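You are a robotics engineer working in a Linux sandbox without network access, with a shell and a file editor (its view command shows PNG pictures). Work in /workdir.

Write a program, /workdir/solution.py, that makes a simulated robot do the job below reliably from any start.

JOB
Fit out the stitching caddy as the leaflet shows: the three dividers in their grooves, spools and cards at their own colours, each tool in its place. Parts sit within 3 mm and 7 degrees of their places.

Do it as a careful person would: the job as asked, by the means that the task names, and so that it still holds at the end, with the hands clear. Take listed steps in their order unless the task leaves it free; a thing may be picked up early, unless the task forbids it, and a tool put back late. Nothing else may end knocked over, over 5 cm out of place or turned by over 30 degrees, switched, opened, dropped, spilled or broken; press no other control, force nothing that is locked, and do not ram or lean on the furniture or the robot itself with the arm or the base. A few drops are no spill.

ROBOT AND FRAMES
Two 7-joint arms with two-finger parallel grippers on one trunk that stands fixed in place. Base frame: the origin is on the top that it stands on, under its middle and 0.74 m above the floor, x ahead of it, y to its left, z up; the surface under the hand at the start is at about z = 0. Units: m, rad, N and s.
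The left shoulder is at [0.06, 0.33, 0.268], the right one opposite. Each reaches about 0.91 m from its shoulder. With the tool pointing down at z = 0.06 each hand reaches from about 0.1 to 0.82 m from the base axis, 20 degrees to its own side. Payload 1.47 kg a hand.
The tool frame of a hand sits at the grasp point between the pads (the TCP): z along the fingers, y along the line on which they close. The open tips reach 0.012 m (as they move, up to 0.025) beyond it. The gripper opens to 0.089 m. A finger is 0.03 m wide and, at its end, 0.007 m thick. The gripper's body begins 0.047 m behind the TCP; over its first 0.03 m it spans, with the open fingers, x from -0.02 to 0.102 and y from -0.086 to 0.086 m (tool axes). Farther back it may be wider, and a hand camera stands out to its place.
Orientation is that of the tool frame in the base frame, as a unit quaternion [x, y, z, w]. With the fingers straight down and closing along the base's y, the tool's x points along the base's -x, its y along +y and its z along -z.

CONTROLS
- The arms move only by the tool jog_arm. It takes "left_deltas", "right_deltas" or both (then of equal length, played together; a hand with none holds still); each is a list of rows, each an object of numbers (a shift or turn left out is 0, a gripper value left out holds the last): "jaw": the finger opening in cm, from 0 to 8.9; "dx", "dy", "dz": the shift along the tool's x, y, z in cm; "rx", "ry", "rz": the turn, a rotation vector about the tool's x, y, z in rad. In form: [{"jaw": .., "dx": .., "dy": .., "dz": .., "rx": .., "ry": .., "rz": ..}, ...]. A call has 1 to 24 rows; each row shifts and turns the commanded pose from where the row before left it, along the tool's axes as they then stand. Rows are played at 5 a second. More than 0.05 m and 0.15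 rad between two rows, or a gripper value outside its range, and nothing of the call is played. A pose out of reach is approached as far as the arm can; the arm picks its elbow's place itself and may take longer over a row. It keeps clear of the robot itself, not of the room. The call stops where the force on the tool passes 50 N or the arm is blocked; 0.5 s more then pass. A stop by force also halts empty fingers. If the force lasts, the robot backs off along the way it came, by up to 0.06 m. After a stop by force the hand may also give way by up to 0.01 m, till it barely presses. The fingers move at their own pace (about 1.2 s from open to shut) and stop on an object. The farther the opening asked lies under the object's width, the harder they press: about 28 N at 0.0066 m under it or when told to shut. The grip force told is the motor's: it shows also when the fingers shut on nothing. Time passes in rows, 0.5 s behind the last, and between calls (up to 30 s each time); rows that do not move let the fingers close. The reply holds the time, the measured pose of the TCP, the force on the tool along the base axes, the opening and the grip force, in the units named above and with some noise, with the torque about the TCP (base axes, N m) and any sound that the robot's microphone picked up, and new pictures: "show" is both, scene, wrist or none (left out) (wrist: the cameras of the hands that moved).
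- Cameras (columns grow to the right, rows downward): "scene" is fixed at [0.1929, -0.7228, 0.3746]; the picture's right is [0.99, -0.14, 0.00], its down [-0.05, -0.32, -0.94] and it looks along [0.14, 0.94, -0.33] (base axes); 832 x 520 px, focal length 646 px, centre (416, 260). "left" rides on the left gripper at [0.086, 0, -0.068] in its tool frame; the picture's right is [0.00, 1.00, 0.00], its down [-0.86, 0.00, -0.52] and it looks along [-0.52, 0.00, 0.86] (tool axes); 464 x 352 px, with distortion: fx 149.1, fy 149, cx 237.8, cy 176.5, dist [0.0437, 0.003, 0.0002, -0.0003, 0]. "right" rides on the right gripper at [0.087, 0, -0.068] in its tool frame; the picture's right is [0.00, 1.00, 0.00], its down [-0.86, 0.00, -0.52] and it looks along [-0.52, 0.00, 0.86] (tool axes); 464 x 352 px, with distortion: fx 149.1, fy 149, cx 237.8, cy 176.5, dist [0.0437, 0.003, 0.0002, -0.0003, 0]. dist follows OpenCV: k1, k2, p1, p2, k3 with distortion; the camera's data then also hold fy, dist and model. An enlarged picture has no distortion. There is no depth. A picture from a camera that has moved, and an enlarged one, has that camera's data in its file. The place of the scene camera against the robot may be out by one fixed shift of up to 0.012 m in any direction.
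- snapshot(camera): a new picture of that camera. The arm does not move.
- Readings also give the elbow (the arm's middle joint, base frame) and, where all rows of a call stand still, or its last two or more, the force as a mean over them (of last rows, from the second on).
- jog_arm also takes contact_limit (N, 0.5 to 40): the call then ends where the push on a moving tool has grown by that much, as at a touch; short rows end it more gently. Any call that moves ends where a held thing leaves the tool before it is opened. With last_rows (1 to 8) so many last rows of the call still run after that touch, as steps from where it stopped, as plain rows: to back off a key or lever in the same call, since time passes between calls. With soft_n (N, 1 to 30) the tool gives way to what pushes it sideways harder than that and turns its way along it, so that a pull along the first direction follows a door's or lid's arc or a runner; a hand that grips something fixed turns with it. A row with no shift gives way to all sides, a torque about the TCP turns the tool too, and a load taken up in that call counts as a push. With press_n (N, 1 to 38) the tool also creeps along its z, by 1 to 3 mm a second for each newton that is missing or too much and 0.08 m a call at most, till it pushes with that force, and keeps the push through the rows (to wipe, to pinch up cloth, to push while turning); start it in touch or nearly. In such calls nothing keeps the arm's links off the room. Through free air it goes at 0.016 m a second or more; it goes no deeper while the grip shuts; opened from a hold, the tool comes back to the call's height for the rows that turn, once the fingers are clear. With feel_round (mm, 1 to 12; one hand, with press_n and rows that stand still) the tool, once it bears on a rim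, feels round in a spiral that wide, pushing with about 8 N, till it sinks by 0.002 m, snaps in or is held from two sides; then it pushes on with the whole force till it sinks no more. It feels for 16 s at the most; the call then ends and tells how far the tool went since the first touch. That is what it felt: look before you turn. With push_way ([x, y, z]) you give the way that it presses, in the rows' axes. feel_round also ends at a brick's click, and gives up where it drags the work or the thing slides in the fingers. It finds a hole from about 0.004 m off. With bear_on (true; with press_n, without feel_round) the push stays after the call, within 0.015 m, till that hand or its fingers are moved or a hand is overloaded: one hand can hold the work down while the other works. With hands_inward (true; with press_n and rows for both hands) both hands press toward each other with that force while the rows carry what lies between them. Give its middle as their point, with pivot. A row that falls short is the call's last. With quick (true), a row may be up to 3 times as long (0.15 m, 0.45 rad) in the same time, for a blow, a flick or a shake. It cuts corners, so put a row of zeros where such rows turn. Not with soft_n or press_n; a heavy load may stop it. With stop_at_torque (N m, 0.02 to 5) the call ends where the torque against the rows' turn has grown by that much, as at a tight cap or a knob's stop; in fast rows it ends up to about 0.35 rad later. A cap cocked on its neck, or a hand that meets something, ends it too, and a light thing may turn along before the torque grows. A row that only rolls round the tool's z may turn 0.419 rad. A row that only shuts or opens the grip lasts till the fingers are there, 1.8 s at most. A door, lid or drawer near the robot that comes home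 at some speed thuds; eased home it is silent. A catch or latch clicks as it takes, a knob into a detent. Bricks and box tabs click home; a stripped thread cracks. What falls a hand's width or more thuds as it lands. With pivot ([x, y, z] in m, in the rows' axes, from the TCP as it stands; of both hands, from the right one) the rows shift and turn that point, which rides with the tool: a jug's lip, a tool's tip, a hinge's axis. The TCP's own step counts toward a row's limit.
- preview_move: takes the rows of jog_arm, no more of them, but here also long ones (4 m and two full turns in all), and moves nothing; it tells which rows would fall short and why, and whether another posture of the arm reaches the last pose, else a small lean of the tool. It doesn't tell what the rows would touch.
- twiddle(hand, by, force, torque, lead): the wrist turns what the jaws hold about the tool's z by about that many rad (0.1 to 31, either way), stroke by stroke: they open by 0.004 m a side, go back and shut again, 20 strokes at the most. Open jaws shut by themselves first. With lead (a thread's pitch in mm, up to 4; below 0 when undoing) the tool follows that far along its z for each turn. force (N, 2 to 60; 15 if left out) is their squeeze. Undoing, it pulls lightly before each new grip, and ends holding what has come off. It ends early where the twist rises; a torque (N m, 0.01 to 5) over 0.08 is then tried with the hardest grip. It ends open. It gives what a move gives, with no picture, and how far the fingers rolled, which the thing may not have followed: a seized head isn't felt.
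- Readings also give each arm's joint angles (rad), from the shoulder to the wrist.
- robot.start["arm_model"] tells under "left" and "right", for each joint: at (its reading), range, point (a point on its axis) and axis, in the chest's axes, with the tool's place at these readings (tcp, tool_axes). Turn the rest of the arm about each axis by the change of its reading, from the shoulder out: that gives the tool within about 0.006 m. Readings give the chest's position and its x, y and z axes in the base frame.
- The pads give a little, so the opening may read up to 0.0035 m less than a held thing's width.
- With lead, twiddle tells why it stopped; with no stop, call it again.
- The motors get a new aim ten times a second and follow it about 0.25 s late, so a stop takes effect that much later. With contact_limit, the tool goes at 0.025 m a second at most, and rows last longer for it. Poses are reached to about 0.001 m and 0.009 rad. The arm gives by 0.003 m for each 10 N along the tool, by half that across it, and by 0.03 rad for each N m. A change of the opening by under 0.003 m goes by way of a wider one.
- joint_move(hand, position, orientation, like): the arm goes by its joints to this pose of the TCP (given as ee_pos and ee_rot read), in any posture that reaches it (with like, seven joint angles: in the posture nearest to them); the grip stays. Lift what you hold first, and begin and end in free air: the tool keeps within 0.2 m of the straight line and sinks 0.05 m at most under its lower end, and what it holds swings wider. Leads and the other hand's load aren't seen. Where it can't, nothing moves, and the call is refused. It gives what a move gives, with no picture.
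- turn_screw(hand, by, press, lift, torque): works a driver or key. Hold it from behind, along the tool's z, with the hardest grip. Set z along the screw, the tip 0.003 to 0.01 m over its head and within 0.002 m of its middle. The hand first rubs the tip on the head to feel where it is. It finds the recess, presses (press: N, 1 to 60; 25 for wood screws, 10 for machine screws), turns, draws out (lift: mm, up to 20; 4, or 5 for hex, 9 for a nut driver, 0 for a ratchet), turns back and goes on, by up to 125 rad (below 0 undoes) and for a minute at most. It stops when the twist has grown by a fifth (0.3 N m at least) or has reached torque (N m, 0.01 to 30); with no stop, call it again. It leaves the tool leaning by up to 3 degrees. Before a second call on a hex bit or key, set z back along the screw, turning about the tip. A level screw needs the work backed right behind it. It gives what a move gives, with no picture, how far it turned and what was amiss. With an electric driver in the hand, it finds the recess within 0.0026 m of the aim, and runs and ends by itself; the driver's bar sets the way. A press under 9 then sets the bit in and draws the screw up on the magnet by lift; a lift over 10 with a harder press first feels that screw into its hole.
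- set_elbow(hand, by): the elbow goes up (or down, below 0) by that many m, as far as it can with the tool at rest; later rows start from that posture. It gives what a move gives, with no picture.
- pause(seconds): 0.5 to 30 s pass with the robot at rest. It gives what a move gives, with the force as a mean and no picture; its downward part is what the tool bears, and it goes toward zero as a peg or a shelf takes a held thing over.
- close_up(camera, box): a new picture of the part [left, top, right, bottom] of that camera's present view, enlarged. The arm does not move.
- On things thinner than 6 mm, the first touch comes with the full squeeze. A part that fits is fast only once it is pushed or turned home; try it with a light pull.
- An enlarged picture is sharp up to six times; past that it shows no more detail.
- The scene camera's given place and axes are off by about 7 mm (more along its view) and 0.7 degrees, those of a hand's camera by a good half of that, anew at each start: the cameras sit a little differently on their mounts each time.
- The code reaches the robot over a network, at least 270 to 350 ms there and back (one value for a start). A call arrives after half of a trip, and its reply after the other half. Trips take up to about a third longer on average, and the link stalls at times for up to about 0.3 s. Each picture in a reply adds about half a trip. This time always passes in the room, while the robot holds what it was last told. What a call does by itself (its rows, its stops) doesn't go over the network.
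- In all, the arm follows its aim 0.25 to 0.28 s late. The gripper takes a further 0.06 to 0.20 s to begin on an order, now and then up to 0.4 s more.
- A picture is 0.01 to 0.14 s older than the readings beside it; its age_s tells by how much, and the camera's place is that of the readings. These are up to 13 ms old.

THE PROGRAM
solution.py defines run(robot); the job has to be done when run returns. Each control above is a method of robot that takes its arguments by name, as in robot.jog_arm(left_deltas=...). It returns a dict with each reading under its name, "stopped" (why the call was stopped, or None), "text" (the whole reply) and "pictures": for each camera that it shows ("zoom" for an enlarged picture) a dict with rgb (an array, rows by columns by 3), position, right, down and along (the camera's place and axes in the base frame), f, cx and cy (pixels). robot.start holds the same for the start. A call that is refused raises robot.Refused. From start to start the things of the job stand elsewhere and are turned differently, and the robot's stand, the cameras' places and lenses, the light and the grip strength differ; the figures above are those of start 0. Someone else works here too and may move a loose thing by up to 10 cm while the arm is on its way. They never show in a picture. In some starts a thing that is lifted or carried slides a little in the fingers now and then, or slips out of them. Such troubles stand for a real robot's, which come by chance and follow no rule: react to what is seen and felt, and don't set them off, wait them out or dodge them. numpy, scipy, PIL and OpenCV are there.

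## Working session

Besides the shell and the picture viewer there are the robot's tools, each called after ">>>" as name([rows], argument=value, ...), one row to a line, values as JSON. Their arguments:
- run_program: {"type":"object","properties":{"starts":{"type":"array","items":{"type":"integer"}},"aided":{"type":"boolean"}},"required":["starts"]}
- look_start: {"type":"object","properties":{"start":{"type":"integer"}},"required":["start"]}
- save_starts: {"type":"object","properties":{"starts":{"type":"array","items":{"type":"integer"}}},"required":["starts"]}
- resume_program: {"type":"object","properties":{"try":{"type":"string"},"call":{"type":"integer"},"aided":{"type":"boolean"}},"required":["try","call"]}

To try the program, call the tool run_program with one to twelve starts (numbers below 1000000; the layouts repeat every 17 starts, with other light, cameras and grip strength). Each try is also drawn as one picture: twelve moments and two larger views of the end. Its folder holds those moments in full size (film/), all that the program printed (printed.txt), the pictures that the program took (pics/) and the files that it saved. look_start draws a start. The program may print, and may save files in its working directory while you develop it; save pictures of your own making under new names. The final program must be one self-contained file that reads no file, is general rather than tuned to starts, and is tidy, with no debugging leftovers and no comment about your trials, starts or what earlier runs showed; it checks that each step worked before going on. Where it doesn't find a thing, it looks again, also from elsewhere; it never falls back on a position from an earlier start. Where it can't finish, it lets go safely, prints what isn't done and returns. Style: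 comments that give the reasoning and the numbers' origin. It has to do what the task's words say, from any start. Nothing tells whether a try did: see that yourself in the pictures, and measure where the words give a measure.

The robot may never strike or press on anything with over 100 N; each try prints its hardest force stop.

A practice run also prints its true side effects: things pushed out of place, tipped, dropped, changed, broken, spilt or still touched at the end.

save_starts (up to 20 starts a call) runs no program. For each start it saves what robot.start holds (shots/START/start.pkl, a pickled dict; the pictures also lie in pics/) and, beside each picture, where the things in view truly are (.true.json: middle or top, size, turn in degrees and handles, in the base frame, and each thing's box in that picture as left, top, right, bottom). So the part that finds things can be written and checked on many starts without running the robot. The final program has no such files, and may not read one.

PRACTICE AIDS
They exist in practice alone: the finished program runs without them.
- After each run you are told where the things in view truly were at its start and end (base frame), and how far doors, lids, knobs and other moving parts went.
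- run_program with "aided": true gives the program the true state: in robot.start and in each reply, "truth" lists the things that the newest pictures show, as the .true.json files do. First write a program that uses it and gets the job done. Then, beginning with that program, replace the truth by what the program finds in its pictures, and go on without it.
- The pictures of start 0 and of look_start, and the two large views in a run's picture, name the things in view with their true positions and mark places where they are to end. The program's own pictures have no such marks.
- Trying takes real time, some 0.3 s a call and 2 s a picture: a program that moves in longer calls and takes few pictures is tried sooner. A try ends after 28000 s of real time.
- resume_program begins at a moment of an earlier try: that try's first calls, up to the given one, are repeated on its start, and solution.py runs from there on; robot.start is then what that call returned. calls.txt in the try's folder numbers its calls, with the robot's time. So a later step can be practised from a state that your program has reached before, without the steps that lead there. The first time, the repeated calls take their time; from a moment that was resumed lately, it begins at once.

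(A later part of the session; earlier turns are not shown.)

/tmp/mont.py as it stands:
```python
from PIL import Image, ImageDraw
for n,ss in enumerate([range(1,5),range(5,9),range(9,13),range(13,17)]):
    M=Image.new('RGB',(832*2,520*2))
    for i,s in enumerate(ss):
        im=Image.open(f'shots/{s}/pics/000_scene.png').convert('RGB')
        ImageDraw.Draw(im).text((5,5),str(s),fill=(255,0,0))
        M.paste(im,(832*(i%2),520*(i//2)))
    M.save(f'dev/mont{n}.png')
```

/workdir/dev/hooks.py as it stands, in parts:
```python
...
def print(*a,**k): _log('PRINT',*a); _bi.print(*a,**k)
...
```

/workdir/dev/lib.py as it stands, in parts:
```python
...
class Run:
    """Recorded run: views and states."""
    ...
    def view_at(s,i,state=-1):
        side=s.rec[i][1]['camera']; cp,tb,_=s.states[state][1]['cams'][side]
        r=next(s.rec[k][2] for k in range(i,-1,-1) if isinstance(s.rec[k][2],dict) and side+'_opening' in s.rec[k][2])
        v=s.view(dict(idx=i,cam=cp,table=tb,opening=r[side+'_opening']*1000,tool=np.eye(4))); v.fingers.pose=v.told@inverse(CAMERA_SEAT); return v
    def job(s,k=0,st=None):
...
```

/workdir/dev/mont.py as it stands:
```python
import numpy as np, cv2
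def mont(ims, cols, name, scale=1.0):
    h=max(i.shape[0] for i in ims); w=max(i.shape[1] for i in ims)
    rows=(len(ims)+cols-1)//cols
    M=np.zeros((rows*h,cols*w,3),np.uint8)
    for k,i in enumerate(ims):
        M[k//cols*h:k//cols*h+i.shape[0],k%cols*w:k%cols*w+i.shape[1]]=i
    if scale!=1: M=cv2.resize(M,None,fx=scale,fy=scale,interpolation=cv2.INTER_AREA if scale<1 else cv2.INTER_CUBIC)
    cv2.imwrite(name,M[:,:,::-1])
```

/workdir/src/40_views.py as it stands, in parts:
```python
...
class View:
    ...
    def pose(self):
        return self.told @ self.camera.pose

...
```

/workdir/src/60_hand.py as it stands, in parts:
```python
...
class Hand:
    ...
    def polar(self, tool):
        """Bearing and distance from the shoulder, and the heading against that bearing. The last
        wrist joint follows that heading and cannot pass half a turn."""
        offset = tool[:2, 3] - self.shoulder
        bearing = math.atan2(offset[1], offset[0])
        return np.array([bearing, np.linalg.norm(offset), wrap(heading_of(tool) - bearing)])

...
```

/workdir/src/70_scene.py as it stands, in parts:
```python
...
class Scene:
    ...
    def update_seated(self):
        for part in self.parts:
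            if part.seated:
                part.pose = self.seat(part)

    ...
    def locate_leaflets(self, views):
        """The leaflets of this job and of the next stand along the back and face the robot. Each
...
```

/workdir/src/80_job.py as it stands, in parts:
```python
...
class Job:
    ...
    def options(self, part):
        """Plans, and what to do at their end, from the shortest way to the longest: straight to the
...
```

```bash
cd /workdir; sed -n 250,470p src/80_job.py; cat dev/hooks.py
```

```text
        hand.move(shifted(place, -UP * 0.015), touch=3)
        self.let_go(hand, JAW_TO_TAKE)
        part.lost = True

    def put_aside(self, hand, _=None):
        """Put the held part down in the open, tipped as it is."""
        self.set_down(hand, self.place_for(hand, self.scene.free_places(hand.part, hand.part.pose, away=0.05)))

    def let_go(self, hand, gap):
        depth = self.depth_in(hand.part, hand.grip)
        hand.release(gap)
        hand.move(backed(hand.tool, depth + 0.01), touch=4)
        hand.rise(TRAVEL)

    # -- setting in

    def see_in_hand(self, hand, views):
        """Fit the held part to these pictures. Seen edge on, a flat part fits in many poses, so it
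        is taken to be held as before, unless it fits clearly better where its weight may have
        drawn it down between the pads, or where a push on one end may have swung it about them."""
        part, others = hand.part, self.scene.known(hand.part)
        doubt = (0.7 * MM, 0.5 * MM, 0.7 * MM, 0.01, min(0.5 * MM / part.shape.size, 0.01), 0.01 * (part.period > 0))
        before, pads = part.pose, hand.tool @ pose((0, 0, tip_depth(hand.grip.width) - BITE / 2))
        share = lock_on(views, part, doubt, others, tries=2)
        if share < GOOD_FIT:
            changes = [pose(-UP * slide) for slide in np.arange(1.5, 14, 1.5) * MM]
            changes += [pads @ nudge([0, 0, 0, 0, s * swing, 0]) @ inverse(pads)
                        for swing in np.arange(1, 10) * 0.016 for s in SIDES]
            best = max((assess(views, part, change @ before, doubt, others) for change in changes), key=share_of)
            if best.share > share + 0.05:
                _, share, part.pose = best
        hand.in_hand = inverse(hand.tool) @ part.pose
        if share < 0.5:
            raise Setback("it is not in the fingers as it was")

    def sight(self, hand, doubt):
        """See the held part and the caddy in the same pictures, so that the camera's errors cancel.
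        False if the caddy is not there."""
        part, caddy = hand.part, self.scene.caddy
        seat = self.scene.seat(part)
        views = [hand.look(np.vstack([part.cloud, carry(seat, part.shape.cloud), box_round(seat[:3, 3], (0.04, 0.04, 0))]))]
        if part.shape.size > 0.1:
            views += [hand.look(box_round(carry(part.pose, [s * part.shape.size / 2, 0, 0.008]), 0.02)) for s in SIDES]
        if not self.scene.see_caddy(views, doubt):
            return False
        self.see_in_hand(hand, views)
        return True

    def goal(self, hand, lift, lean=(0, 0)):
        """The tool pose that puts the held part this far over its seat, with the least turn."""
        part = hand.part
        seat = self.scene.seat(part)
        spin = yaw_of(inverse(seat) @ part.pose)
        if part.period:
            spin = round(spin / part.period) * part.period
        return seat @ upright(0, 0, spin, lift) @ nudge([0, 0, 0, *lean, 0]) @ inverse(hand.in_hand)

    def miss(self, hand):
        """How far the held part's foot is off its seat: along, across, and up."""
        return (inverse(self.scene.seat(hand.part)) @ hand.part.pose)[:3, 3]

    def line_up(self, hand):
        """The arm comes to rest up to half a millimetre off its aim, which is all the play that
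        there is. Each slight lean about the part's foot brings it to rest anew."""
        part = hand.part
        for k in range(6):
            if np.linalg.norm(self.miss(hand)[:2] / part.play) < 0.6 + 0.08 * k:
                break
            lean = self.chance.uniform(-0.012, 0.012, 2) * (not part.period or (1, 0.3)) * (k > 0)
            hand.move(self.goal(hand, part.entry + HOVER, lean), touch=4)
        hand.aim = hand.tool_reading

    def wiggle(self, hand, reach):
        """Shift the part to and fro under a light push, till it drops over the rim that it stands
        on. The three beats differ, so that both ends of a divider pass over their grooves."""
        part, beat = hand.part, np.arange(1, 25) * math.pi / 12
        swing = reach / (part.shape.size / 2) if part.shape.size > 0.1 else 0
        hand.press_through([part.pose @ upright(reach * math.sin(4 * t), reach * math.sin(3 * t), swing * math.sin(2 * t))
                            @ inverse(hand.in_hand) for t in beat], 3)

    def push_home(self, hand):
        """Lower the part by feel. True once it stands on the floor of its place."""
        for reach in (0.0013, 0.0013, 0.0022, None):
            above_rim = self.miss(hand)[2] - hand.part.entry + 0.003
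            if above_rim < 0 or hand.move(shifted(hand.tool, -UP * above_rim), touch=3, step=0.001):
                hand.move(shifted(hand.tool, -UP * (self.miss(hand)[2] + 0.003)), touch=4, step=0.002)
            if self.miss(hand)[2] < 0.3 * hand.part.entry:
                return True
            if reach:
                self.wiggle(hand, reach)
        # The part may sit deeper in the fingers than it seemed: the picture decides.
        part, scene = hand.part, self.scene
        views = [hand.look(box_round(part.middle, part.shape.size / 2 + 0.02))]
        seated = Body(part.shape, self.goal(hand, 0) @ hand.in_hand)
        return scene.see_caddy(views, 0.002) and lock_on(
            views, seated, doubts_of(part, np.eye(4), MM), scene.known(part), tries=2) > GOOD_FIT

    def set_in(self, hand, place):
        part, scene = hand.part, self.scene
        self.carry_over(hand, place)
        for _ in range(4):
            if self.sight(hand, 0.003):
                hover = self.goal(hand, part.entry + HOVER)
                hand.move(at_height(hover, hand.tool[2, 3]), hover, touch=4)
            if scene.caddy.lost or not self.sight(hand, 0.001):
                scene.find_caddy()
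                self.carry_over(hand, self.place_for(hand, self.seats(part)))
                continue
            self.line_up(hand)
            if self.push_home(hand):
                self.let_go(hand, JAW_TO_LEAVE)
                return self.check(hand, part)
            hand.move(shifted(hand.tool, UP * (part.entry + 0.02 - self.miss(hand)[2])), touch=12)
        raise Setback("it does not go in")

    # -- checking

    def check(self, hand, part):
        """Look at the part just set in, from a little aside, so that a flat one shows its face."""
        scene = self.scene
        hand.move(min((hand.tool @ pose((0, s * 0.04, 0)) for s in SIDES), key=hand.strain))
        part.pose = scene.seat(part)
        views = [hand.look(np.vstack([part.cloud, box_round(part.pose[:3, 3], (0.04, 0.04, 0))]))]
        if not (scene.see_caddy(views, 0.002) and scene.sits(part, views)):
            part.lost = True
            raise Setback("it is not seen to sit in its place")

    def inspect(self):
        """Look the whole caddy over: a part may have been knocked or moved since it was set in."""
        scene = self.scene
        if not scene.see_caddy(views := scene.views_of_caddy(), 0.003):
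            scene.find_caddy()
            views = scene.views_of_caddy()
        for part in scene.parts:
            if part.seated:
                scene.sits(part, views)

    # -- the whole

    def advance(self, part):
        """Bring a part into its place, or at least to where that is easier."""
        scene = self.scene
        if scene.caddy.lost:
            scene.find_caddy()
        if part.lost:
            scene.find_again(part)
        part.seated = scene.in_place(part)
        if not part.seated:
            plan, finish = self.choose(part) if part.misses < 4 else (None, None)
            if not plan:
                part.misses = 0
                return self.push_free(part)
            part.pose, part.misses = plan.start, part.misses + 1
            self.pick(plan.hand, part, plan.grip)
            part.misses = 0
            finish(plan.hand, plan.place)

    def regroup(self):
        """After a setback: both hands empty and clear of the table."""
        for hand in self.scene.hands.values():
            try:
                if hand.part:
                    self.scene.other(hand).park()
                    self.put_aside(hand)
            except Setback:
                if hand.part:
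                    hand.part.lost = True
                    hand.move(shifted(hand.tool, -UP * hand.part.cloud[:, 2].min()), touch=3)
                    self.let_go(hand, JAW_TO_TAKE)
            if hand.read("gripper_force") > 5:    # shut after a slip: a corner may still be pinched
                hand.release(JAW_TO_LEAVE)
            hand.rise(TRAVEL)

    def fit_in(self, part):
        part.lost |= part in self.tried    # it may have been seen wrongly, or have moved since
        self.tried.add(part)
        for attempt in range(8):
            self.unrest = max(attempt - 2, 0) * 1.5
            try:
                self.advance(part)
            except Setback as setback:
                print(f"{part.name}: {setback}")
                self.regroup()
                if isinstance(setback, Impasse):
                    return
            if part.seated:
                return

    def run(self):
        """The handle divider locks the short ones and is in the way of the hands, so it goes in
        only when all else has been seen in its place."""
        self.scene.take_stock()
        *others, handle = self.scene.parts
        for _ in range(5):
            due = [part for part in others if not part.seated] or [handle] * (not handle.seated)
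            if not due:
                return
            for part in due:
                self.fit_in(part)
            self.inspect()

    def finish(self):
        self.regroup()
        for hand in self.scene.hands.values():
            hand.park()
        left = [part.name for part in self.scene.parts if not part.seated]
        print("not done: " + ", ".join(left) if left else "all parts are in their places")


def run(robot):
    job = Job(robot)
    try:
        job.run()
    except Setback as setback:
        print(setback)
    job.finish()


# ======================= development hooks (not part of the program) =======================
import pickle as _pk, time as _time, traceback as _tb, os as _os, builtins as _bi
_LOG=open('log.txt','w'); _REC=[]; _N=[0]; _T0=_time.process_time(); _TRUTH={}
_CFG=dict(budget=1400,drop=None,only=None)
def _cpu(): return round(_time.process_time()-_T0)
def _log(*a): _LOG.write(f'[{len(_REC)}] '+' '.join(str(x) for x in a)+'\n'); _LOG.flush()
def print(*a,**k): _log('PRINT',*a); _bi.print(*a,**k)
def _r(x,n=1,k=1000): return np.round(np.asarray(x,float)*k,n).tolist()
def _p(P): return f'{_r(P[:3,3])} rot {_r(np.degrees(rotation_of(P)),1,1)}'
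class _Budget(BaseException): pass
def _kind(thing): return {'spool':'spool','card':'card'}.get(thing.name.split()[-1],thing.name)
def _true(thing,at=None):
    at=thing.middle if at is None else at
    ts=[t for t in _TRUTH.get('now',[]) if _kind(thing) in t['name'] and 'centre' in t]
    if not ts: return ''
    t=min(ts,key=lambda t:np.linalg.norm(t['centre']-at)); return f"TRUE off {_r(t['centre']-at)} tilt {t['tilt']} yaw {t['yaw']}"
class _Rec:
    def __init__(s,robot): s._r=robot; s.start=robot.start; s.Refused=robot.Refused
    def __getattr__(s,name):
        def call(**kw):
            if len(_REC)>_CFG['budget']: raise _Budget()
            try: r=getattr(s._r,name)(**kw)
            except s.Refused as e: _REC.append((name,kw,('refused',str(e)))); _log(name,'REFUSED',str(e)[:200]); raise
            c={k:v for k,v in r.items() if k not in('pictures','arm_model')}
            c['pictures']={k:{**p,'rgb':cv2.imencode('.png',np.asarray(p['rgb']))[1]} for k,p in (r.get('pictures') or {}).items()}
            _REC.append((name,kw,c))
            if name=='close_up' and r.get('truth'): _TRUTH['now']=r['truth']
            if name in('jog_arm','joint_move'):
                h=kw.get('hand') or ('left' if 'left_deltas' in kw else 'right')
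                _log(name[:3],h[0],len(kw.get(h+'_deltas',[])),{k:v for k,v in kw.items() if k in('contact_limit','press_n','soft_n','feel_round')} or '','t',r['clock'],_r(r[h+'_ee_pos']),'F',r[h+'_wrist_force'],'o',_r(r[h+'_opening']),r[h+'_gripper_force'],'q7',r[h+'_joint angles'][6],('STOP '+r['stopped'][:(40 if 'as much as was asked' in r['stopped'] else 300)]) if r['stopped'] else '',('SOUND '+str(r['sound'])) if r.get('sound') else '')
                if r['stopped'] and 'as much as was asked' not in r['stopped']: _log('   TEXT',[l for l in r['text'].split('\n') if not l.startswith(('left','right','chest','clock'))])
            elif name=='preview_move' and 'fall short' in r['text']: _log('preview',r['text'][:230].replace('\n',' '))
            return r
        return call
def _overlay(v,bodies,others,text):
    im=cv2.resize(v.rgb,None,fx=1.5,fy=1.5,interpolation=cv2.INTER_CUBIC)
    for b in bodies:
        P,_,sh=b.shape.all_edges(carry(inverse(b.pose),v.pose[:3,3])); P=carry(b.pose,P[sh]); px,ins=v.project(P)
        k=np.flatnonzero(ins); k=k[~v.hidden(P[k],{*bodies,*others})]
        for u in px[k]: cv2.circle(im,tuple(np.round(((u+0.5)*1.5-0.5)*8).astype(int)),7,(0,255,255),-1,cv2.LINE_AA,3)
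    cv2.putText(im,text,(4,16),0,0.55,(255,0,0),2); return im
_FITS=[]; _SEARCHES=[]; _STATES=[]; _JOB=[]; _AIR=[]
_vinit=View.__init__
def _vi(s,*a,**k): _vinit(s,*a,**k); s.idx=len(_REC)-1
View.__init__=_vi
def _vd(v): return dict(idx=v.idx,cam=v.camera.pose.copy(),table=getattr(v.camera,'table',None),tool=v.fingers.pose,opening=float(np.abs(v.fingers.shape.corners[:8,1]).min()*2000))
def _state(sc): return dict(n=len(_REC),things=[(t.name,None if t.pose is None else t.pose.copy(),t.lost,getattr(t,'seated',None)) for t in [sc.caddy,sc.divider_rack,sc.card_rack,*sc.parts]],home=[p.home for p in sc.parts],cams={k:(h.camera.pose.copy(),getattr(h.camera,'table',None),h.trim) for k,h in sc.hands.items()},air=_AIR[0] if _AIR else None,leaflets=[l.pose for l in sc.leaflets])
def _keep(views,thing,name,q,P,doubt,others):
    _N[0]+=1
    _FITS.append(dict(n=_N[0],name=name,q=q,start=P,pose=thing.pose.copy(),doubt=doubt,views=[_vd(v) for v in views],others=[(getattr(o,'name',''),o.pose.copy()) for o in others]))
    _os.makedirs('ov',exist_ok=True); cv2.imwrite(f'ov/{_N[0]:03d}.jpg',_overlay(views[-1],[thing],others,f'{_N[0]} {name} {q:.2f}')[:,:,::-1])
_lock=lock_on
def lock_on(views,thing,doubt,others=(),tries=4,**kw):
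    P=thing.pose.copy(); q=_lock(views,thing,doubt,others,tries,**kw)
    if tries>1 and views:
        name=getattr(thing,'name','trial'); _keep(views,thing,name,q,P,doubt,others)
        _log(f'  fit#{_N[0]}',name,f'q={q:.2f}',f'col={colour_score(views,thing.shape,thing.pose[None],0.05)[0]:.2f}','moved',_p(inverse(P)@thing.pose),_true(thing) if name!='trial' else '')
    return q
_met=edges_met
def edges_met(views,thing,others): q=_met(views,thing,others); _log('  met',f'{q:.2f}'); return q
def _wrap(cls,name,after=None,before=None):
    f=getattr(cls,name)
    def g(self,*a,**k):
        if before: before(self,*a,**k)
        r=f(self,*a,**k)
        if after: after(self,r,*a,**k)
        return r
    setattr(cls,name,g)
def _found(sc,r,part,views,*a,**k):
    _log('  search',part.name,len(views),[(round(float(m),2),round(q,2),_r(carry(p,part.shape.middle),0),round(math.degrees(tilt_of(p)))) for m,q,p in r[:4]],'cpu',_cpu(),_true(part,carry(r[0].pose,part.shape.middle)) if r else '')
    _SEARCHES.append(dict(n=len(_REC),name=part.name,index=sc.parts.index(part),views=[_vd(v) for v in views],found=[tuple(f) for f in r],state=_state(sc)))
    if r and views and len(views)<6: _keep(views,Body(part.shape,r[0].pose),'found '+part.name,r[0].share,r[0].pose,None,sc.known(part)); _log(f'  fit#{_N[0]} found q={r[0].share:.2f}')
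_wrap(Scene,'findings',_found)
_wrap(Scene,'calibrate',lambda s,r,h,*a:_log('CAL',h.side,r,_p(h.camera.pose),'caddy',_p(s.caddy.pose)))
_wrap(Scene,'locate',lambda s,r,t,*a:_log('LOC',t.name,r,_p(t.pose) if t.pose is not None else '','cpu',_cpu()))
_wrap(Scene,'locate_leaflets',lambda s,r,*a:_log('LOC leaflets',[_p(l.pose) for l in s.leaflets],'cpu',_cpu()))
_wrap(Scene,'map_free_air',lambda s,r,*a:_AIR.append(np.packbits(s.free_air)))
def _plan(s,r,p):
    r,f=r
    if not r: return _log('PLAN',p.name,'none','0','push','cpu',_cpu())
    k=r.start@r.grip.tool
    _log('PLAN',p.name,r.hand.side,round(r.cost,2),f.__name__,'pick',_r(k[:3,3],0),_r(r.hand.polar(k),2,1),'place',_r(r.place[:3,3],0),_r(r.hand.polar(r.place),2,1),'z',_r(k[:3,2],2,1),_r(r.place[:3,2],2,1),'gap',r.grip.gap,'w',_r(r.grip.width),'gc',round(r.grip.cost,1),'cpu',_cpu())
_wrap(Job,'choose',_plan,before=lambda s,p,*a:_STATES.append((p.name,_state(s.scene))))
_wrap(Job,'pushes',lambda s,r,p:_log('PUSHES',len(r),[(h.side,o,_r(a[:3,3],0),_r(b[:3,3],0)) for h,o,a,b in r[:2]],'cpu',_cpu()))
_wrap(Job,'fit_in',before=lambda s,p:_log('=====',p.name,'cpu',_cpu()))
_wrap(Job,'inspect',before=lambda s:_log('=====','inspect','cpu',_cpu()))
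_wrap(Job,'__init__',lambda s,r,*a:_JOB.append(s))
_wrap(Scene,'sits',lambda s,r,p,*a:_log('SITS',p.name,r,_r(np.linalg.norm(p.middle-carry(s.seat(p),p.shape.middle))),round(math.degrees(tilt_of(p.pose)),1)))
_wrap(Job,'sight',lambda s,r,h,*a:_log('  miss',_r(s.miss(h),2),'in hand',_p(h.in_hand@pose(axes=DOWN))))
_wrap(Job,'line_up',lambda s,r,h,*a:_log('  lined',_r(s.miss(h),2)))
# letting go on the way, to practise finding and taking up what has fallen
_DROPPED=set(); _carry_over=Job.carry_over
def _co(self,hand,place):
    part=hand.part; cfg=_CFG['drop']
    if not cfg or id(part) in _DROPPED or not any(w in part.name for w in _CFG.get('drops',[''])): return _carry_over(self,hand,place)
    _DROPPED.add(id(part)); rng=np.random.default_rng(int(abs(self.scene.caddy.pose[0,3])*1e6)+len(_DROPPED))
    if rng.random()>cfg: return _carry_over(self,hand,place)
    move=hand.move
    def cut(*poses,touch=None,**k):
        if touch or len(poses)<2: return move(*poses,touch=touch,**k)
        hand.move=move; steps=hand.steps(poses,0.02,0.09); n=max(1,int(len(steps)*rng.uniform(0.1,1.0)))
        while n>20: hand.jog(steps[:18]); steps=steps[18:]; n-=18
        steps=steps[:n+2]; rows=hand.rows(steps); rs=rows[f'{hand.side}_deltas']
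        rs[max(0,n-2)]['jaw']=hand.grip.width*100+0.6
        _log('DROP',part.name); hand.part=None; hand.note(hand.robot.jog_arm(**rows),steps[-1]); hand.part=None; part.pose=hand.tool@hand.in_hand; part.lost=True
        raise Setback('let go for practice')
    hand.move=cut
    try: return _carry_over(self,hand,place)
    finally: hand.__dict__.pop('move',None)
Job.carry_over=_co
_RESUME=[]; _stock=Scene.take_stock
def _take(sc):
    if not _RESUME: return _stock(sc)
    name,st,_=_RESUME[0]
    for t,(n,p,lost,seated) in zip([sc.caddy,sc.divider_rack,sc.card_rack,*sc.parts],st['things']): t.pose,t.lost,t.seated=p,lost or (n==name and not seated and _CFG.get('refind',True)),seated
    for side,h in sc.hands.items(): h.camera.pose,h.camera.table,h.trim=st['cams'][side]
    sc.free_air=np.unpackbits(st['air']).reshape(sc.free_air.shape)>0; _AIR.append(st['air'])
    for t,p in zip(sc.parts,st['home']): t.home=p
    for p in st.get('leaflets',[]): l=Thing('leaflet',leaflet_shape(),'paper',2*math.pi); l.pose,l.lost=p,False; sc.leaflets.append(l)
Scene.take_stock=_take
_fit_in=Job.fit_in
def _fi(job,part):
    if _CFG['only'] and not any(w in part.name for w in _CFG['only']): return
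    r=_fit_in(job,part)
    if _CFG.get('count'):
        _CFG['count']-=1
        if not _CFG['count']: raise _Budget()
    return r
Job.fit_in=_fi
_run=run
def run(robot):
    r=_Rec(robot)
    if _RESUME:
        r.start={**r.pause(seconds=0.5),'pictures':{k:{**p,'rgb':np.zeros(p['shape'],np.uint8)} for k,p in _RESUME[0][2].items()}}
    try: _run(r)
    except _Budget: _log('BUDGET'); _bi.print('budget')
    except Exception: _log(_tb.format_exc()); _bi.print(_tb.format_exc()[-900:])
    finally:
        st={k:v for k,v in r.start.items()}
        _pk.dump((st,_REC),open('rec.pkl','wb')); _pk.dump((_FITS,_STATES),open('fits.pkl','wb')); _pk.dump(_SEARCHES,open('searches.pkl','wb'))
        import resource as _rs; _log('END cpu',_cpu(),'MB',_rs.getrusage(_rs.RUSAGE_SELF).ru_maxrss//1000)
```

```bash
cd /workdir; cat dev/lib.py dev/t_leaf.py dev/t_opt.py dev/t_fall.py dev/build.sh; cat dev/t_nom.py
```

```text
import pickle,glob,json,sys,re,time,os
for f in sorted(glob.glob('/workdir/src/*.py')): exec(compile(open(f).read(),f,'exec'))
from mont import mont
def draw(v,bodies,others=(),scale=2,col=(0,255,255),im=None):
    if im is None: im=cv2.resize(v.rgb,None,fx=scale,fy=scale,interpolation=cv2.INTER_CUBIC)
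    for b in bodies:
        P,_,sh=b.shape.all_edges(carry(inverse(b.pose),v.pose[:3,3])); P=carry(b.pose,P[sh]); px,ins=v.project(P)
        k=np.flatnonzero(ins); k=k[~v.hidden(P[k],{*bodies,*others})]
        for u in px[k]: cv2.circle(im,tuple(np.round(((u+0.5)*scale-0.5)*8).astype(int)),6,col,-1,cv2.LINE_AA,3)
    return im
class Run:
    """Recorded run: views and states."""
    def __init__(s,name):
        s.start,s.rec=pickle.load(open(f'/workdir/runs/{name}/rec.pkl','rb')); s.fits,s.states=pickle.load(open(f'/workdir/runs/{name}/fits.pkl','rb')); s.name=name
    def view(s,d,cam=None):
        p=s.rec[d['idx']][2]['pictures']['zoom']; p={**p,'rgb':cv2.imdecode(p['rgb'],1)}
        if cam is None: cam=Body(where=d['cam']); cam.table=d['table']
        v=View(p,cam); v.fingers=Body(gripper_shape(round(d['opening']),False),d['tool']); v.idx=d['idx']; return v
    def view_at(s,i,state=-1):
        side=s.rec[i][1]['camera']; cp,tb,_=s.states[state][1]['cams'][side]
        r=next(s.rec[k][2] for k in range(i,-1,-1) if isinstance(s.rec[k][2],dict) and side+'_opening' in s.rec[k][2])
        v=s.view(dict(idx=i,cam=cp,table=tb,opening=r[side+'_opening']*1000,tool=np.eye(4))); v.fingers.pose=v.told@inverse(CAMERA_SEAT); return v
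    def job(s,k=0,st=None):
        class R: start=s.start; Refused=ValueError
        job=Job(R()); sc=job.scene; st=st or s.states[k][1]
        for t,(n,p,lost,seated) in zip([sc.caddy,sc.divider_rack,sc.card_rack,*sc.parts],st['things']): t.pose,t.lost=p,lost; t.seated=seated
        for side,h in sc.hands.items(): h.camera.pose,h.camera.table,h.trim=st['cams'][side]
        if st.get('air') is not None: sc.free_air=np.unpackbits(st['air']).reshape(sc.free_air.shape)>0
        elif st.get('views'):
            vs=[s.view(d,sc.hands[s.rec[d['idx']][1]['camera']].camera) for d in st['views']]
            s0=s.states[0][1]; keep=[(t,t.pose,t.lost) for t in sc.parts]
            for t,(n,p,lost,_) in zip(sc.parts,s0['things'][3:]): t.pose,t.lost=p,lost
            sc.map_free_air(vs)
            for t,p,l in keep: t.pose,t.lost=p,l
        for t,p in zip(sc.parts,st.get('home') or [x[1] for x in s.states[0][1]['things'][3:]]): t.home=p
        for p in st.get('leaflets',[]): l=Thing('leaflet',leaflet_shape(),'paper',2*math.pi); l.pose,l.lost=p,False; sc.leaflets.append(l)
        return job
from lib import *
ims=[]
_l=likeliest
def likeliest(*a):
    r=_l(*a); print('   ',[(round(float(m),2),round(q,2),(p[:2,3]*1000).round().tolist(),round(math.degrees(yaw_of(p)),1)) for m,q,p in sorted(r,key=merit_of,reverse=True)[:3]]); return r
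for run in sys.argv[1:]:
    R=Run(run); job=R.job(0); sc=job.scene; sc.leaflets=[]
    for p in sc.parts+[sc.card_rack,sc.divider_rack]: p.lost=True
    ks=[i for i in range(0,26) if R.rec[i][0]=='close_up'][:16]
    vs=[R.view_at(i,0) for i in ks]; t=time.time()
    T=[t for c in ('scene','left','right') for t in json.load(open(f'shots/{run.split("start")[1]}/pics/000_{c}.true.json'))['things'] if t['name']=='caddy leaflet']
    print(run,[(round(t['centre'][0]*1000-96.5),t['centre'][1],t['yaw']+90) for t in T[:1]])
    sc.locate_leaflets(vs); print('    ',[((l.pose[:2,3]*1000).round().tolist(),round(math.degrees(yaw_of(l.pose)),1)) for l in sc.leaflets],f'{time.time()-t:.1f}s')
    ims+=[draw(v,sc.leaflets,(),0.9,(255,0,0)) for v in (vs[0],vs[1],vs[4],vs[5])]
mont(ims[:12],4,'dev/a.png',1.0)
from lib import *
R=Run(sys.argv[1]); n=int(sys.argv[2]); k=max(j for j,(_,s) in enumerate(R.states) if s['n']<=n)
job=R.job(k); sc=job.scene; part=next(p for p in sc.parts if p.name==R.states[k][0] and not p.seated); print(part.name,R.states[k][1]['n'],part.middle.round(3),part.pose[:3,2].round(2))
t=time.time()
for plans,finish in job.options(part):
    plans=sorted(plans,key=lambda p:p.cost); print(finish.__name__,len(plans),f'{time.time()-t:.1f}s'); t=time.time()
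    for r in plans[:int(sys.argv[3]) if len(sys.argv)>3 else 3]:
        k=r.start@r.grip.tool; print('  ',r.hand.side,round(r.cost,2),'g',round(r.grip.cost,2),'pick',(k[:3,3]*1000).round(),r.hand.polar(k).round(2),k[:3,2].round(2),'place',(r.place[:3,3]*1000).round(),r.hand.polar(r.place).round(2),r.place[:3,2].round(2))
from lib import *
def truth_of(R,s,kind):
    out={}
    for d in s['views']:
        for t in R.rec[d['idx']][2].get('truth') or []:
            if kind in t['name'] and 'centre' in t: out[tuple(np.round(t['centre'],3))]=t
    return list(out.values())
def setup(R,s):
    job=R.job(st={**s['state'],'views':None,'air':None}); sc=job.scene
    if 'index' in s: part=sc.parts[s['index']]
    else: part=next((p for p in sc.parts if p.name==s['name'] and p.lost),None) or next(p for p in sc.parts if p.name==s['name'] and not p.seated)
    part.lost=True
    views=[R.view(d,sc.hands[R.rec[d['idx']][1]['camera']].camera) for d in s['views']]
    return job,sc,part,views
if __name__=='__main__':
    name=sys.argv[1]; R=Run(name); S=pickle.load(open(f'runs/{name}/searches.pkl','rb'))
    ks=[int(x) for x in sys.argv[2].split(',')] if len(sys.argv)>2 else None
    seen=collections.Counter(); ims=[]
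    for k,s in enumerate(S):
        if ks is not None and k not in ks: continue
        if ks is None:
            if s['n']<70 and 'index' not in s or s['name']=='caddy': continue
            key=(s['name'],len(s['views'])>5,s['n']//500); seen[key]+=1
            if seen[key]>1: continue
        job,sc,part,views=setup(R,s); t=time.time()
        allowed=sc.within_reach
        if len(views)<6:
            c=carry(s['found'][0][2],part.shape.middle) if s['found'] else part.middle; allowed=lambda sp:np.linalg.norm(sp-c[:2],axis=1)<part.shape.size/2+0.015
        r=sc.findings(part,views,allowed); tr=truth_of(R,s,{'spool':'spool','card':'card'}.get(part.name.split()[-1],part.name))
        def show(f):
            m=carry(f.pose,part.shape.middle); t=min(tr,key=lambda t:np.linalg.norm(t['centre']-m),default=None)
            return f"{f.merit:.2f}/{f.share:.2f} {np.round(m*1000).astype(int).tolist()} t{math.degrees(tilt_of(f.pose)):.0f}"+(f" (off {np.linalg.norm(t['centre']-m)*1000:.1f} t{t['tilt']:.0f})" if t else '')
        print(name,k,s['n'],part.name,len(views),f'{time.time()-t:.0f}s',' | '.join(map(show,r[:3])),flush=True)
        if ks is not None and r:
            b=Body(part.shape,r[0].pose); vs=[v for v in views if v.project(carry(b.pose,part.shape.middle))[1]] or views
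            ims+=[draw(v,[b],sc.known(part),1.5) for v in vs[:3]]
    if ims: mont(ims,3,'dev/a.png',0.8)
#!/bin/bash
cd /workdir
if [ "$1" = final ]; then cat src/*.py > solution.py; else cat src/*.py dev/hooks.py > solution.py; [ -n "$1" ] && echo "_CFG.update($1)" >> solution.py; fi
python3 -m py_compile solution.py && wc -l solution.py; rm -rf __pycache__
"""For recorded layouts: with the earlier parts (or all other parts) seated, the cheapest top grip at each seat, by hand."""
from lib import *
runs=sys.argv[1:] or '017_start0 017_start1 017_start2 020_start3 021_start4 017_start5 018_start6 021_start7 017_start9 021_start10 017_start12'.split()
for run in runs:
    R=Run(run); job=R.job(0); sc=job.scene; home=[p.pose for p in sc.parts]
    print(run,'caddy',(sc.caddy.pose[:2,3]*1000).round(),round(math.degrees(yaw_of(sc.caddy.pose))))
    for mode in ('order','last'):
        line=''
        for i,part in enumerate(sc.parts):
            for k,p in enumerate(sc.parts): p.seated=k<i if mode=='order' else k!=i and k<13; p.pose=home[k]
            sc.update_seated(); best={h:99 for h in sc.hands.values()}
            for g in sorted(top_grips(part),key=lambda g:g.cost):
                if g.gap!=JAW_TO_TAKE: continue
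                for h,e in job.ends(part,g,job.seats(part),JAW_TO_LEAVE).items():
                    if e: best[h]=min(best[h],e[0][0]+g.cost)
            line+=f" {part.name[:3]}:"+'/'.join('-' if c==99 else f'{c:.0f}' for c in best.values())
        print('  ',mode,line,flush=True)
```

```bash
cd /workdir; cat dev/t_search.py dev/t_search_sum.py dev/res.py dev/sumlog.py; python3 dev/sumlog.py 022_start11 | sed 's/\( #[0-9]*:[0-4][0-9]\)\{2,\}/ ../g' | cut -c1-260 | tail -40
```

```text
"""t_search.py tag part/parts: findings on all recorded searches, against the truth."""
from t_fall import *
tag,me,n=sys.argv[1],int(sys.argv[2]),int(sys.argv[3])
cases=[]
for f in sorted(glob.glob('runs/*/searches.pkl')):
    name=f.split('/')[1]
    if name<'013': continue
    S=pickle.load(open(f,'rb')); seen=set()
    for k,s in enumerate(S):
        if 'index' in s and s['views'] and len(s['views'])<=12: cases.append((name,k))
out={}; R=None
for name in sorted({c[0] for c in cases})[me::n]:
    R=Run(name); S=pickle.load(open(f'runs/{name}/searches.pkl','rb')); seen=set()
    for k in [c[1] for c in cases if c[0]==name]:
        s=S[k]
        try: job,sc,part,views=setup(R,s)
        except Exception as e: continue
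        kind={'spool':'spool','card':'card'}.get(part.name.split()[-1],part.name)
        tr=truth_of(R,s,kind)
        tr=[t for t in tr if all(math.dist(t['centre'],o.middle)>0.008 for o in sc.known(part) if o in sc.parts)]
        if not tr: continue
        c=np.array(tr[0]['centre']); key=(part.name,tuple(np.round(c/0.004)),len(views)>5)
        allowed=sc.within_reach
        if len(views)<6:
            if not s['found']: continue
            f=carry(s['found'][0][2],part.shape.middle); c=np.array(min(tr,key=lambda t:math.dist(t['centre'],f))['centre'])
            if math.dist(f,c)>0.04: key=(part.name,'false',len(seen)//4)
            allowed=lambda sp:np.linalg.norm(sp-f[:2],axis=1)<part.shape.size/2+0.015
        if key in seen: continue
        seen.add(key); t0=time.time()
        r=sc.findings(part,views,allowed)
        rows=[]
        for x in r:
            m=carry(x.pose,part.shape.middle); t=min(tr,key=lambda t:math.dist(t['centre'],m))
            dt=abs(math.degrees(tilt_of(x.pose))-t['tilt']); 
            if part.reversible: dt=min(dt,abs(180-math.degrees(tilt_of(x.pose))-t['tilt']))
            rows.append((float(x.merit),x.share,math.dist(t['centre'],m)*1000,dt,m))
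        out[name,k]=(part.name,len(views),key[1]=='false',rows,time.time()-t0)
        pickle.dump(out,open(f'/tmp/search_{tag}_{me}.pkl','wb'))
import pickle,glob,sys
def load(tag):
    o={}
    for f in glob.glob(f'/tmp/search_{tag}_*.pkl'): o.update(pickle.load(open(f,'rb')))
    return o
def verdict(e):
    name,n,false,rows,t=e
    if n>5:
        spots=[]
        for m,q,d,dt,p in rows:
            if m>0.03 and all(((p-s)**2).sum()>0.03**2 for s in spots):
                spots.append(p)
                if d<20: return f'rank{len(spots)}'
        return 'MISS'
    acc=[r for r in rows if r[0]>0.06 and r[0]+r[1]>0.75]
    if not acc: return 'none' if false else 'MISS'
    return 'ok' if acc[0][2]<4 and acc[0][3]<12 else 'WRONG'
import collections
T=[load(t) for t in sys.argv[1:]]
for t,o in zip(sys.argv[1:],T): print(t,len(o),collections.Counter((e[1]>5,verdict(e)) for e in o.values()),'time',round(sum(e[4] for e in o.values())))
for k in sorted(T[0]):
    vs=[verdict(o[k]) if k in o else '-' for o in T]
    if any(v not in('ok','rank1','none','-') for v in vs):
        print(k,T[0][k][0],T[0][k][1],' || '.join(v+' '+' '.join(f'{r[0]:.2f}/{r[1]:.2f}/{r[2]:.0f}/{r[3]:.0f}' for r in o[k][3][:2]) if k in o else '-' for v,o in zip(vs,T)))
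"""res.py RUN call [cfg] [script]: build solution.py that takes up the recorded state of that run at the last planning moment <= call."""
import sys,pickle,base64,zlib,subprocess
run,n=sys.argv[1],int(sys.argv[2]); cfg=sys.argv[3] if len(sys.argv)>3 else ''
start,rec=pickle.load(open(f'/workdir/runs/{run}/rec.pkl','rb')); fits,states=pickle.load(open(f'/workdir/runs/{run}/fits.pkl','rb'))
name,st=[s for s in states if s[1]['n']<=n][-1]
lens={k:{**{a:b for a,b in p.items() if a!='rgb'},'shape':p['rgb'].shape} for k,p in start['pictures'].items()}
subprocess.run(['/workdir/dev/build.sh']+([cfg] if cfg else []))
with open('/workdir/solution.py','a') as f:
    f.write('\nimport base64,zlib\n_B="""'+base64.encodebytes(zlib.compress(pickle.dumps((name,st,lens)))).decode()+'"""\n_RESUME.append(_pk.loads(zlib.decompress(base64.b64decode(_B))))\n')
    if len(sys.argv)>4: f.write(open(sys.argv[4]).read())
print(name,'resume at call',st['n']+st.get('base',0))
import sys,re,glob
# one line a part: fits (q), entries, prints
for d in sys.argv[1:]:
  for f in sorted(glob.glob(f'runs/{d}*/log.txt')):
    print('##',f.split('/')[1]); line=''
    for l in open(f):
        n=l[:l.find(']')+1]
        if '=====' in l: 
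            if line: print(line)
            line=n+' '.join(l.split()[2:-2])+':'
        elif 'PLAN' in l: line+=' '+re.search(r'(left|right|none) [\d.]+ \w+',l).group(0)
        elif 'fit#' in l and line:
            m=re.search(r'fit#(\d+) (.*) q=([-\d.]+)',l); line+=(' c' if m[2]=='caddy' else ' #'+m[1]+':')+m[3][-2:]
        elif 'lined' in l: line+=' L'+re.search(r'lined \[([^,]*, [^,]*)',l)[1].replace(' ','')
        elif 'STOP' in l: line+=' S('+re.search(r', ([-\d.]+)\] F',l)[1]+')'
        elif 'press_n' in l: line+=' W'
        elif 'SITS' in l: line+=' '+'/'.join(l.split()[-3:])
        elif '  search' in l and line: line+=' ?'
        elif 'PRINT' in l: line+=' >'+l.split('PRINT')[1].split(':',1)[-1].strip()[:48]
        elif 'END' in l or 'Error' in l: line+=' '+l.strip()
    print(line)
## 022_start11
[45]short divider: left 0.9 set_in #21:96 #22:93 c82 #24:91 c80 #26:83 L0.04,0.04 S(72.6) W S(46.6) c85 #28:87 True/0.3/0.4
[83]short divider: left 1.33 set_in #29:97 #30:89 c81 #32:77 c81 #34:89 L0.79,1.13 S(71.3) W S(45.7) c83 #36:92 True/0.6/0.4
[121]blue spool: left 1.73 set_in #37:85 #38:82 c80 #40:86 c80 #42:79 L-0.05,0.18 S(60.3) c79 #44:82 True/0.7/0.2
[147]green spool: left 3.08 set_in #45:89 #46:86 c78 #48:75 c67 #50:75 L-0.3,-0.6 S(59.3) c68 #52:76 True/1.2/0.6
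[174]yellow spool: right 1.91 set_in #53:89 #54:85 c74 #56:85 c77 #58:85 L0.49,-0.43 S(61.9) c70 #60:87 True/1.2/0.1
[201]red spool: left 1.72 set_in #61:98 #62:93 >let go for practice #63:21 #64:91 ? #65:93 ? #66:91 left 1.72 set_in #67:94 #68:89 c78 #70:75 c70 #72:74 L0.43,0.38 S(62.3) c83 #74:86 True/1.5/0.3
[279]teal card: left 0.37 set_in #75:93 #76:94 c82 #78:96 c78 #80:84 L-0.15,-0.2 S(67.3) c76 .. #84:83 False/2.1/5.8 >it is not seen to sit in its place #85:72 #86:51 #87:88 #88:57 #89:87 .. ? .. ? .. #98:86 #99:37 #100:86 ? #101:86 left 0.73 set_in #102:82 #1
[379]orange card: right 0.12 set_in #112:92 #113:94 c88 #115:99 c90 #117:98 L-0.15,0.32 S(68.3) c79 #119:63 #120:44 #121:80 False/1.9/4.9 >it is not seen to sit in its place #122:50 #123:59 #124:88 #125:53 #126:89 .. ? .. #132:85 #133:36 #134:86 ? #135:86 left
[478]purple card: right 0.08 set_in #146:95 #147:94 c89 #149:90 c83 #151:88 L0.53,-0.07 S(68.3) c71 #153:90 #154:88 #155:32 True/0.6/0.3
[507]pink card: right 0.36 set_in #156:91 #157:87 c90 #159:94 c85 #161:93 L0.06,0.16 S(69.2) c74 #163:89 #164:57 #165:34 True/0.7/0.4
[537]thimble: right 2.52 set_in #166:81 #167:78 >let go for practice #168:68 #169:89 #170:57 #171:00 ? .. ? #174:38 #175:54 #176:00 ? #177:39 #178:80 ? #179:80 right 2.9 set_in #180:86 #181:75 c83 #183:91 c86 #185:93 L-1.01,0.1 S(57.8) c76 #187:85 True/1.1/0.9
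[645]needle case: right 0.01 set_in #188:95 #189:93 >let go for practice .. ? ? #192:94 right 7.41 set_down #193:94 #194:95 S(47.9) .. ? #197:06 ? #198:88 right 0.01 set_in #199:99 #200:95 c82 #202:92 c79 #204:91 L-0.11,-0.39 S(78.9) c70 #206:90 True/0.9/0.2
[773]pincushion: left 4.78 set_in #207:99 #208:00 S(80.4) >the fingers did not get hold of it #209:34 #210:98 ? #211:97 ? #212:97 left 4.79 set_in .. S(77.9) >the fingers did not get hold of it #215:36 #216:98 ? #217:93 ? #218:93 left 4.79 set_in #219:00 #220:
[958]inspect: c90 #232:90 True/0.7/0.2 #233:93 True/0.3/1.2 #234:89 True/0.8/0.4 #235:87 True/0.7/0.4 #236:85 True/0.9/0.7 #237:92 True/1.0/0.1 #238:92 #239:93 #240:83 True/0.5/0.2 #241:87 #242:59 #243:79 True/1.0/0.2 #244:88 #245:88 #246:83 True/1.1/0.2 #247:
[971]pincushion: #252:39 #253:99 ? #254:98 ? #255:98 left 5.09 set_in .. S(76.0) >the fingers did not get hold of it #258:43 #259:98 ? #260:99 ? #261:99 left 5.09 set_in #262:99 #263:00 S(69.4) >the fingers did not get hold of it #264:38 #265:97 ? #266:92 ? #2
[1187]inspect: c90 #281:90 True/0.2/0.1 #282:96 True/0.3/1.1 #283:89 True/0.5/0.2 #284:91 True/0.5/0.2 #285:88 True/0.9/0.4 #286:91 True/0.9/0.2 #287:90 #288:91 #289:86 True/0.4/0.2 #290:88 #291:62 #292:83 True/1.0/0.3 #293:87 #294:87 #295:79 True/1.0/0.5 #296
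[1199]pincushion: #301:39 #302:98 ? #303:97 ? #304:97 left 4.76 set_in .. S(62.1) >the fingers did not get hold of it #307:42 #308:99 ? #309:98 ? #310:98 left 4.74 set_in .. S(62.7) >the fingers did not get hold of it [1301] END cpu 354 MB 348
```

```bash
cd /workdir; cat > dev/t_leaf2.py <<'E'
from lib import *
for run in sys.argv[1:]:
    R=Run(run); job=R.job(0); sc=job.scene; sc.leaflets=[]
    ks=[i for i in range(0,26) if R.rec[i][0]=='close_up'][:16]
    vs=[R.view_at(i,0) for i in ks]
    sc.locate_leaflets(vs); L=sc.leaflets; home=[p.pose for p in sc.parts]
    print(run,[((l.pose[:2,3]*1000).round().tolist()) for l in L])
    for i,part in enumerate(sc.parts):
        if part.lost: print('   lost',part.name); continue
        for k,p in enumerate(sc.parts): p.seated=k<i; p.pose=home[k]
        sc.update_seated(); out=[]
        for use in ([],L):
            sc.leaflets=use; t=time.time()
            for plans,finish in job.options(part):
                if plans: break
            r=min(plans,key=lambda p:p.cost,default=None)
            if r is None: out.append(('none',0,0)); continue
            k=r.start@r.grip.tool
            out.append((f"{r.hand.side[0]} {r.cost:.2f} {finish.__name__} pol {r.hand.polar(k).round(2)} z {k[:3,2].round(2)} gap {r.grip.gap}",r.cost,time.time()-t))
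        if abs(out[0][1]-out[1][1])>0.05 or out[1][1]>4: print('  ',part.name,(part.middle*1000).round(),out[0][0],'->',out[1][0],f'{out[0][2]:.1f}s {out[1][2]:.1f}s',flush=True)
E
(python3 dev/t_leaf2.py 022_start11 017_start0 017_start1 017_start2 020_start3 021_start4 017_start5 > /tmp/l1.txt 2>&1 &) ; python3 dev/t_leaf2.py 022_start6 021_start7 022_start8 017_start9 021_start10 017_start12 > /tmp/l2.txt 2>&1; sleep 10; cat /tmp/l1.txt /tmp/l2.txt
```

```text
022_start11 [[527.0, 34.0], [535.0, -622.0]]
   pincushion [552. 302.  24.] l 4.79 set_in pol [-0.06  0.49 -2.56] z [-0.  0. -1.] gap 0.011 -> l 4.92 set_in pol [-0.06  0.49  2.41] z [-0.  0. -1.] gap 0.011 2.2s 2.4s
017_start0 [[534.0, 9.0], [534.0, -622.0]]
017_start1 [[512.0, 28.0], [533.0, -616.0]]
   pincushion [27. 85. 24.] r 18.15 set_in pol [1.65 0.42 0.44] z [ 0.15 -0.26 -0.96] gap 0.011 -> r 18.15 set_in pol [1.65 0.42 0.44] z [ 0.15 -0.26 -0.96] gap 0.011 4.1s 3.3s
017_start2 [[515.0, -15.0], [534.0, -623.0]]
   thimble [ 161. -241.   11.] r 9.26 set_in pol [0.78 0.14 0.79] z [-0.   -0.52 -0.85] gap 0.011 -> r 9.26 set_in pol [0.78 0.14 0.79] z [-0.   -0.52 -0.85] gap 0.011 1.5s 2.0s
Traceback (most recent call last):
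  File "/workdir/dev/t_leaf2.py", line 3, in <module>
    R=Run(run); job=R.job(0); sc=job.scene; sc.leaflets=[]
                    ~~~~~^^^
  File "/workdir/dev/lib.py", line 25, in job
    job=Job(R()); sc=job.scene; st=st or s.states[k][1]
                                         ~~~~~~~~^^^
IndexError: list index out of range
022_start6 [[467.0, 417.0], [483.0, -270.0]]
   red spool [261. 671.  20.] l 4.54 set_in pol [ 1.02  0.39 -2.07] z [-0.26  0.45 -0.85] gap 0.011 -> l 4.54 set_in pol [ 1.02  0.39 -2.07] z [-0.26  0.45 -0.85] gap 0.011 1.5s 1.4s
   pincushion [  9. 591.  24.] l 7.56 set_in pol [ 1.75  0.27 -1.48] z [-0.29 -0.08 -0.96] gap 0.011 -> l 7.56 set_in pol [ 1.75  0.27 -1.48] z [-0.29 -0.08 -0.96] gap 0.011 5.0s 3.8s
   handle divider [425. 380.  38.] l 4.31 set_in pol [0.15 0.37 1.42] z [ 0.   -0.3  -0.96] gap 0.011 -> l 4.31 set_in pol [0.15 0.37 1.42] z [ 0.   -0.3  -0.96] gap 0.011 0.4s 0.4s
021_start7 [[524.0, 373.0], [534.0, -322.0]]
   green spool [114. 650.  20.] l 10.28 set_in pol [ 1.39  0.32 -2.43] z [-0.26  0.45 -0.85] gap 0.011 -> l 10.28 set_in pol [ 1.39  0.32 -2.43] z [-0.26  0.45 -0.85] gap 0.011 2.0s 1.8s
   pincushion [440. 522.  24.] l 4.78 set_in pol [0.48 0.43 0.83] z [-0.08 -0.29 -0.96] gap 0.011 -> l 4.78 set_in pol [0.48 0.43 0.83] z [-0.08 -0.29 -0.96] gap 0.011 2.7s 2.0s
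022_start8 [[506.0, 61.0], [533.0, -622.0]]
   green spool [175. 311.  20.] l 4.95 set_in pol [-0.17  0.13 -0.09] z [-0.5   0.14 -0.85] gap 0.011 -> l 4.95 set_in pol [-0.17  0.13 -0.09] z [-0.5   0.14 -0.85] gap 0.011 0.6s 0.7s
   handle divider [476.  29.  38.] r 4.05 set_in pol [0.71 0.55 0.86] z [ 0.  0. -1.] gap 0.011 -> r 4.05 set_in pol [0.71 0.55 0.86] z [ 0.  0. -1.] gap 0.011 0.5s 0.5s
017_start9 [[512.0, 33.0], [534.0, -612.0]]
   teal card [ 332. -157.   23.] l 4.30 set_in pol [-1.06  0.56  1.06] z [-0.  0. -1.] gap 0.011 -> l 4.30 set_in pol [-1.06  0.56  1.06] z [-0.  0. -1.] gap 0.011 0.1s 0.1s
   purple card [ 260. -157.   23.] r 6.42 set_in pol [ 0.69  0.27 -0.7 ] z [-0.52  0.   -0.85] gap 0.011 -> r 6.42 set_in pol [ 0.69  0.27 -0.7 ] z [-0.52  0.   -0.85] gap 0.011 0.2s 0.1s
   pincushion [161. 278.  24.] l 11.18 set_in pol [-0.52  0.12 -0.52] z [-0.26  0.45 -0.85] gap 0.011 -> l 11.18 set_in pol [-0.52  0.12 -0.52] z [-0.26  0.45 -0.85] gap 0.011 3.7s 2.9s
021_start10 [[509.0, 28.0], [535.0, -617.0]]
017_start12 [[509.0, -67.0], [533.0, -622.0]]
   needle case [ 88. -40.  34.] l 4.13 set_in pol [-1.47  0.37  1.21] z [-0.5   0.14 -0.85] gap 0.011 -> l 4.13 set_in pol [-1.47  0.37  1.21] z [-0.5   0.14 -0.85] gap 0.011 0.6s 0.7s
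   pincushion [113. 233.  24.] l 11.31 set_in pol [-1.07  0.12  0.02] z [-0.26  0.45 -0.85] gap 0.011 -> l 11.31 set_in pol [-1.07  0.12  0.02] z [-0.26  0.45 -0.85] gap 0.011 0.8s 0.9s
```

```bash
cd /workdir; dev/build.sh "budget=1100"; cp -r src /tmp/src_023
```

```text
2299 solution.py
```

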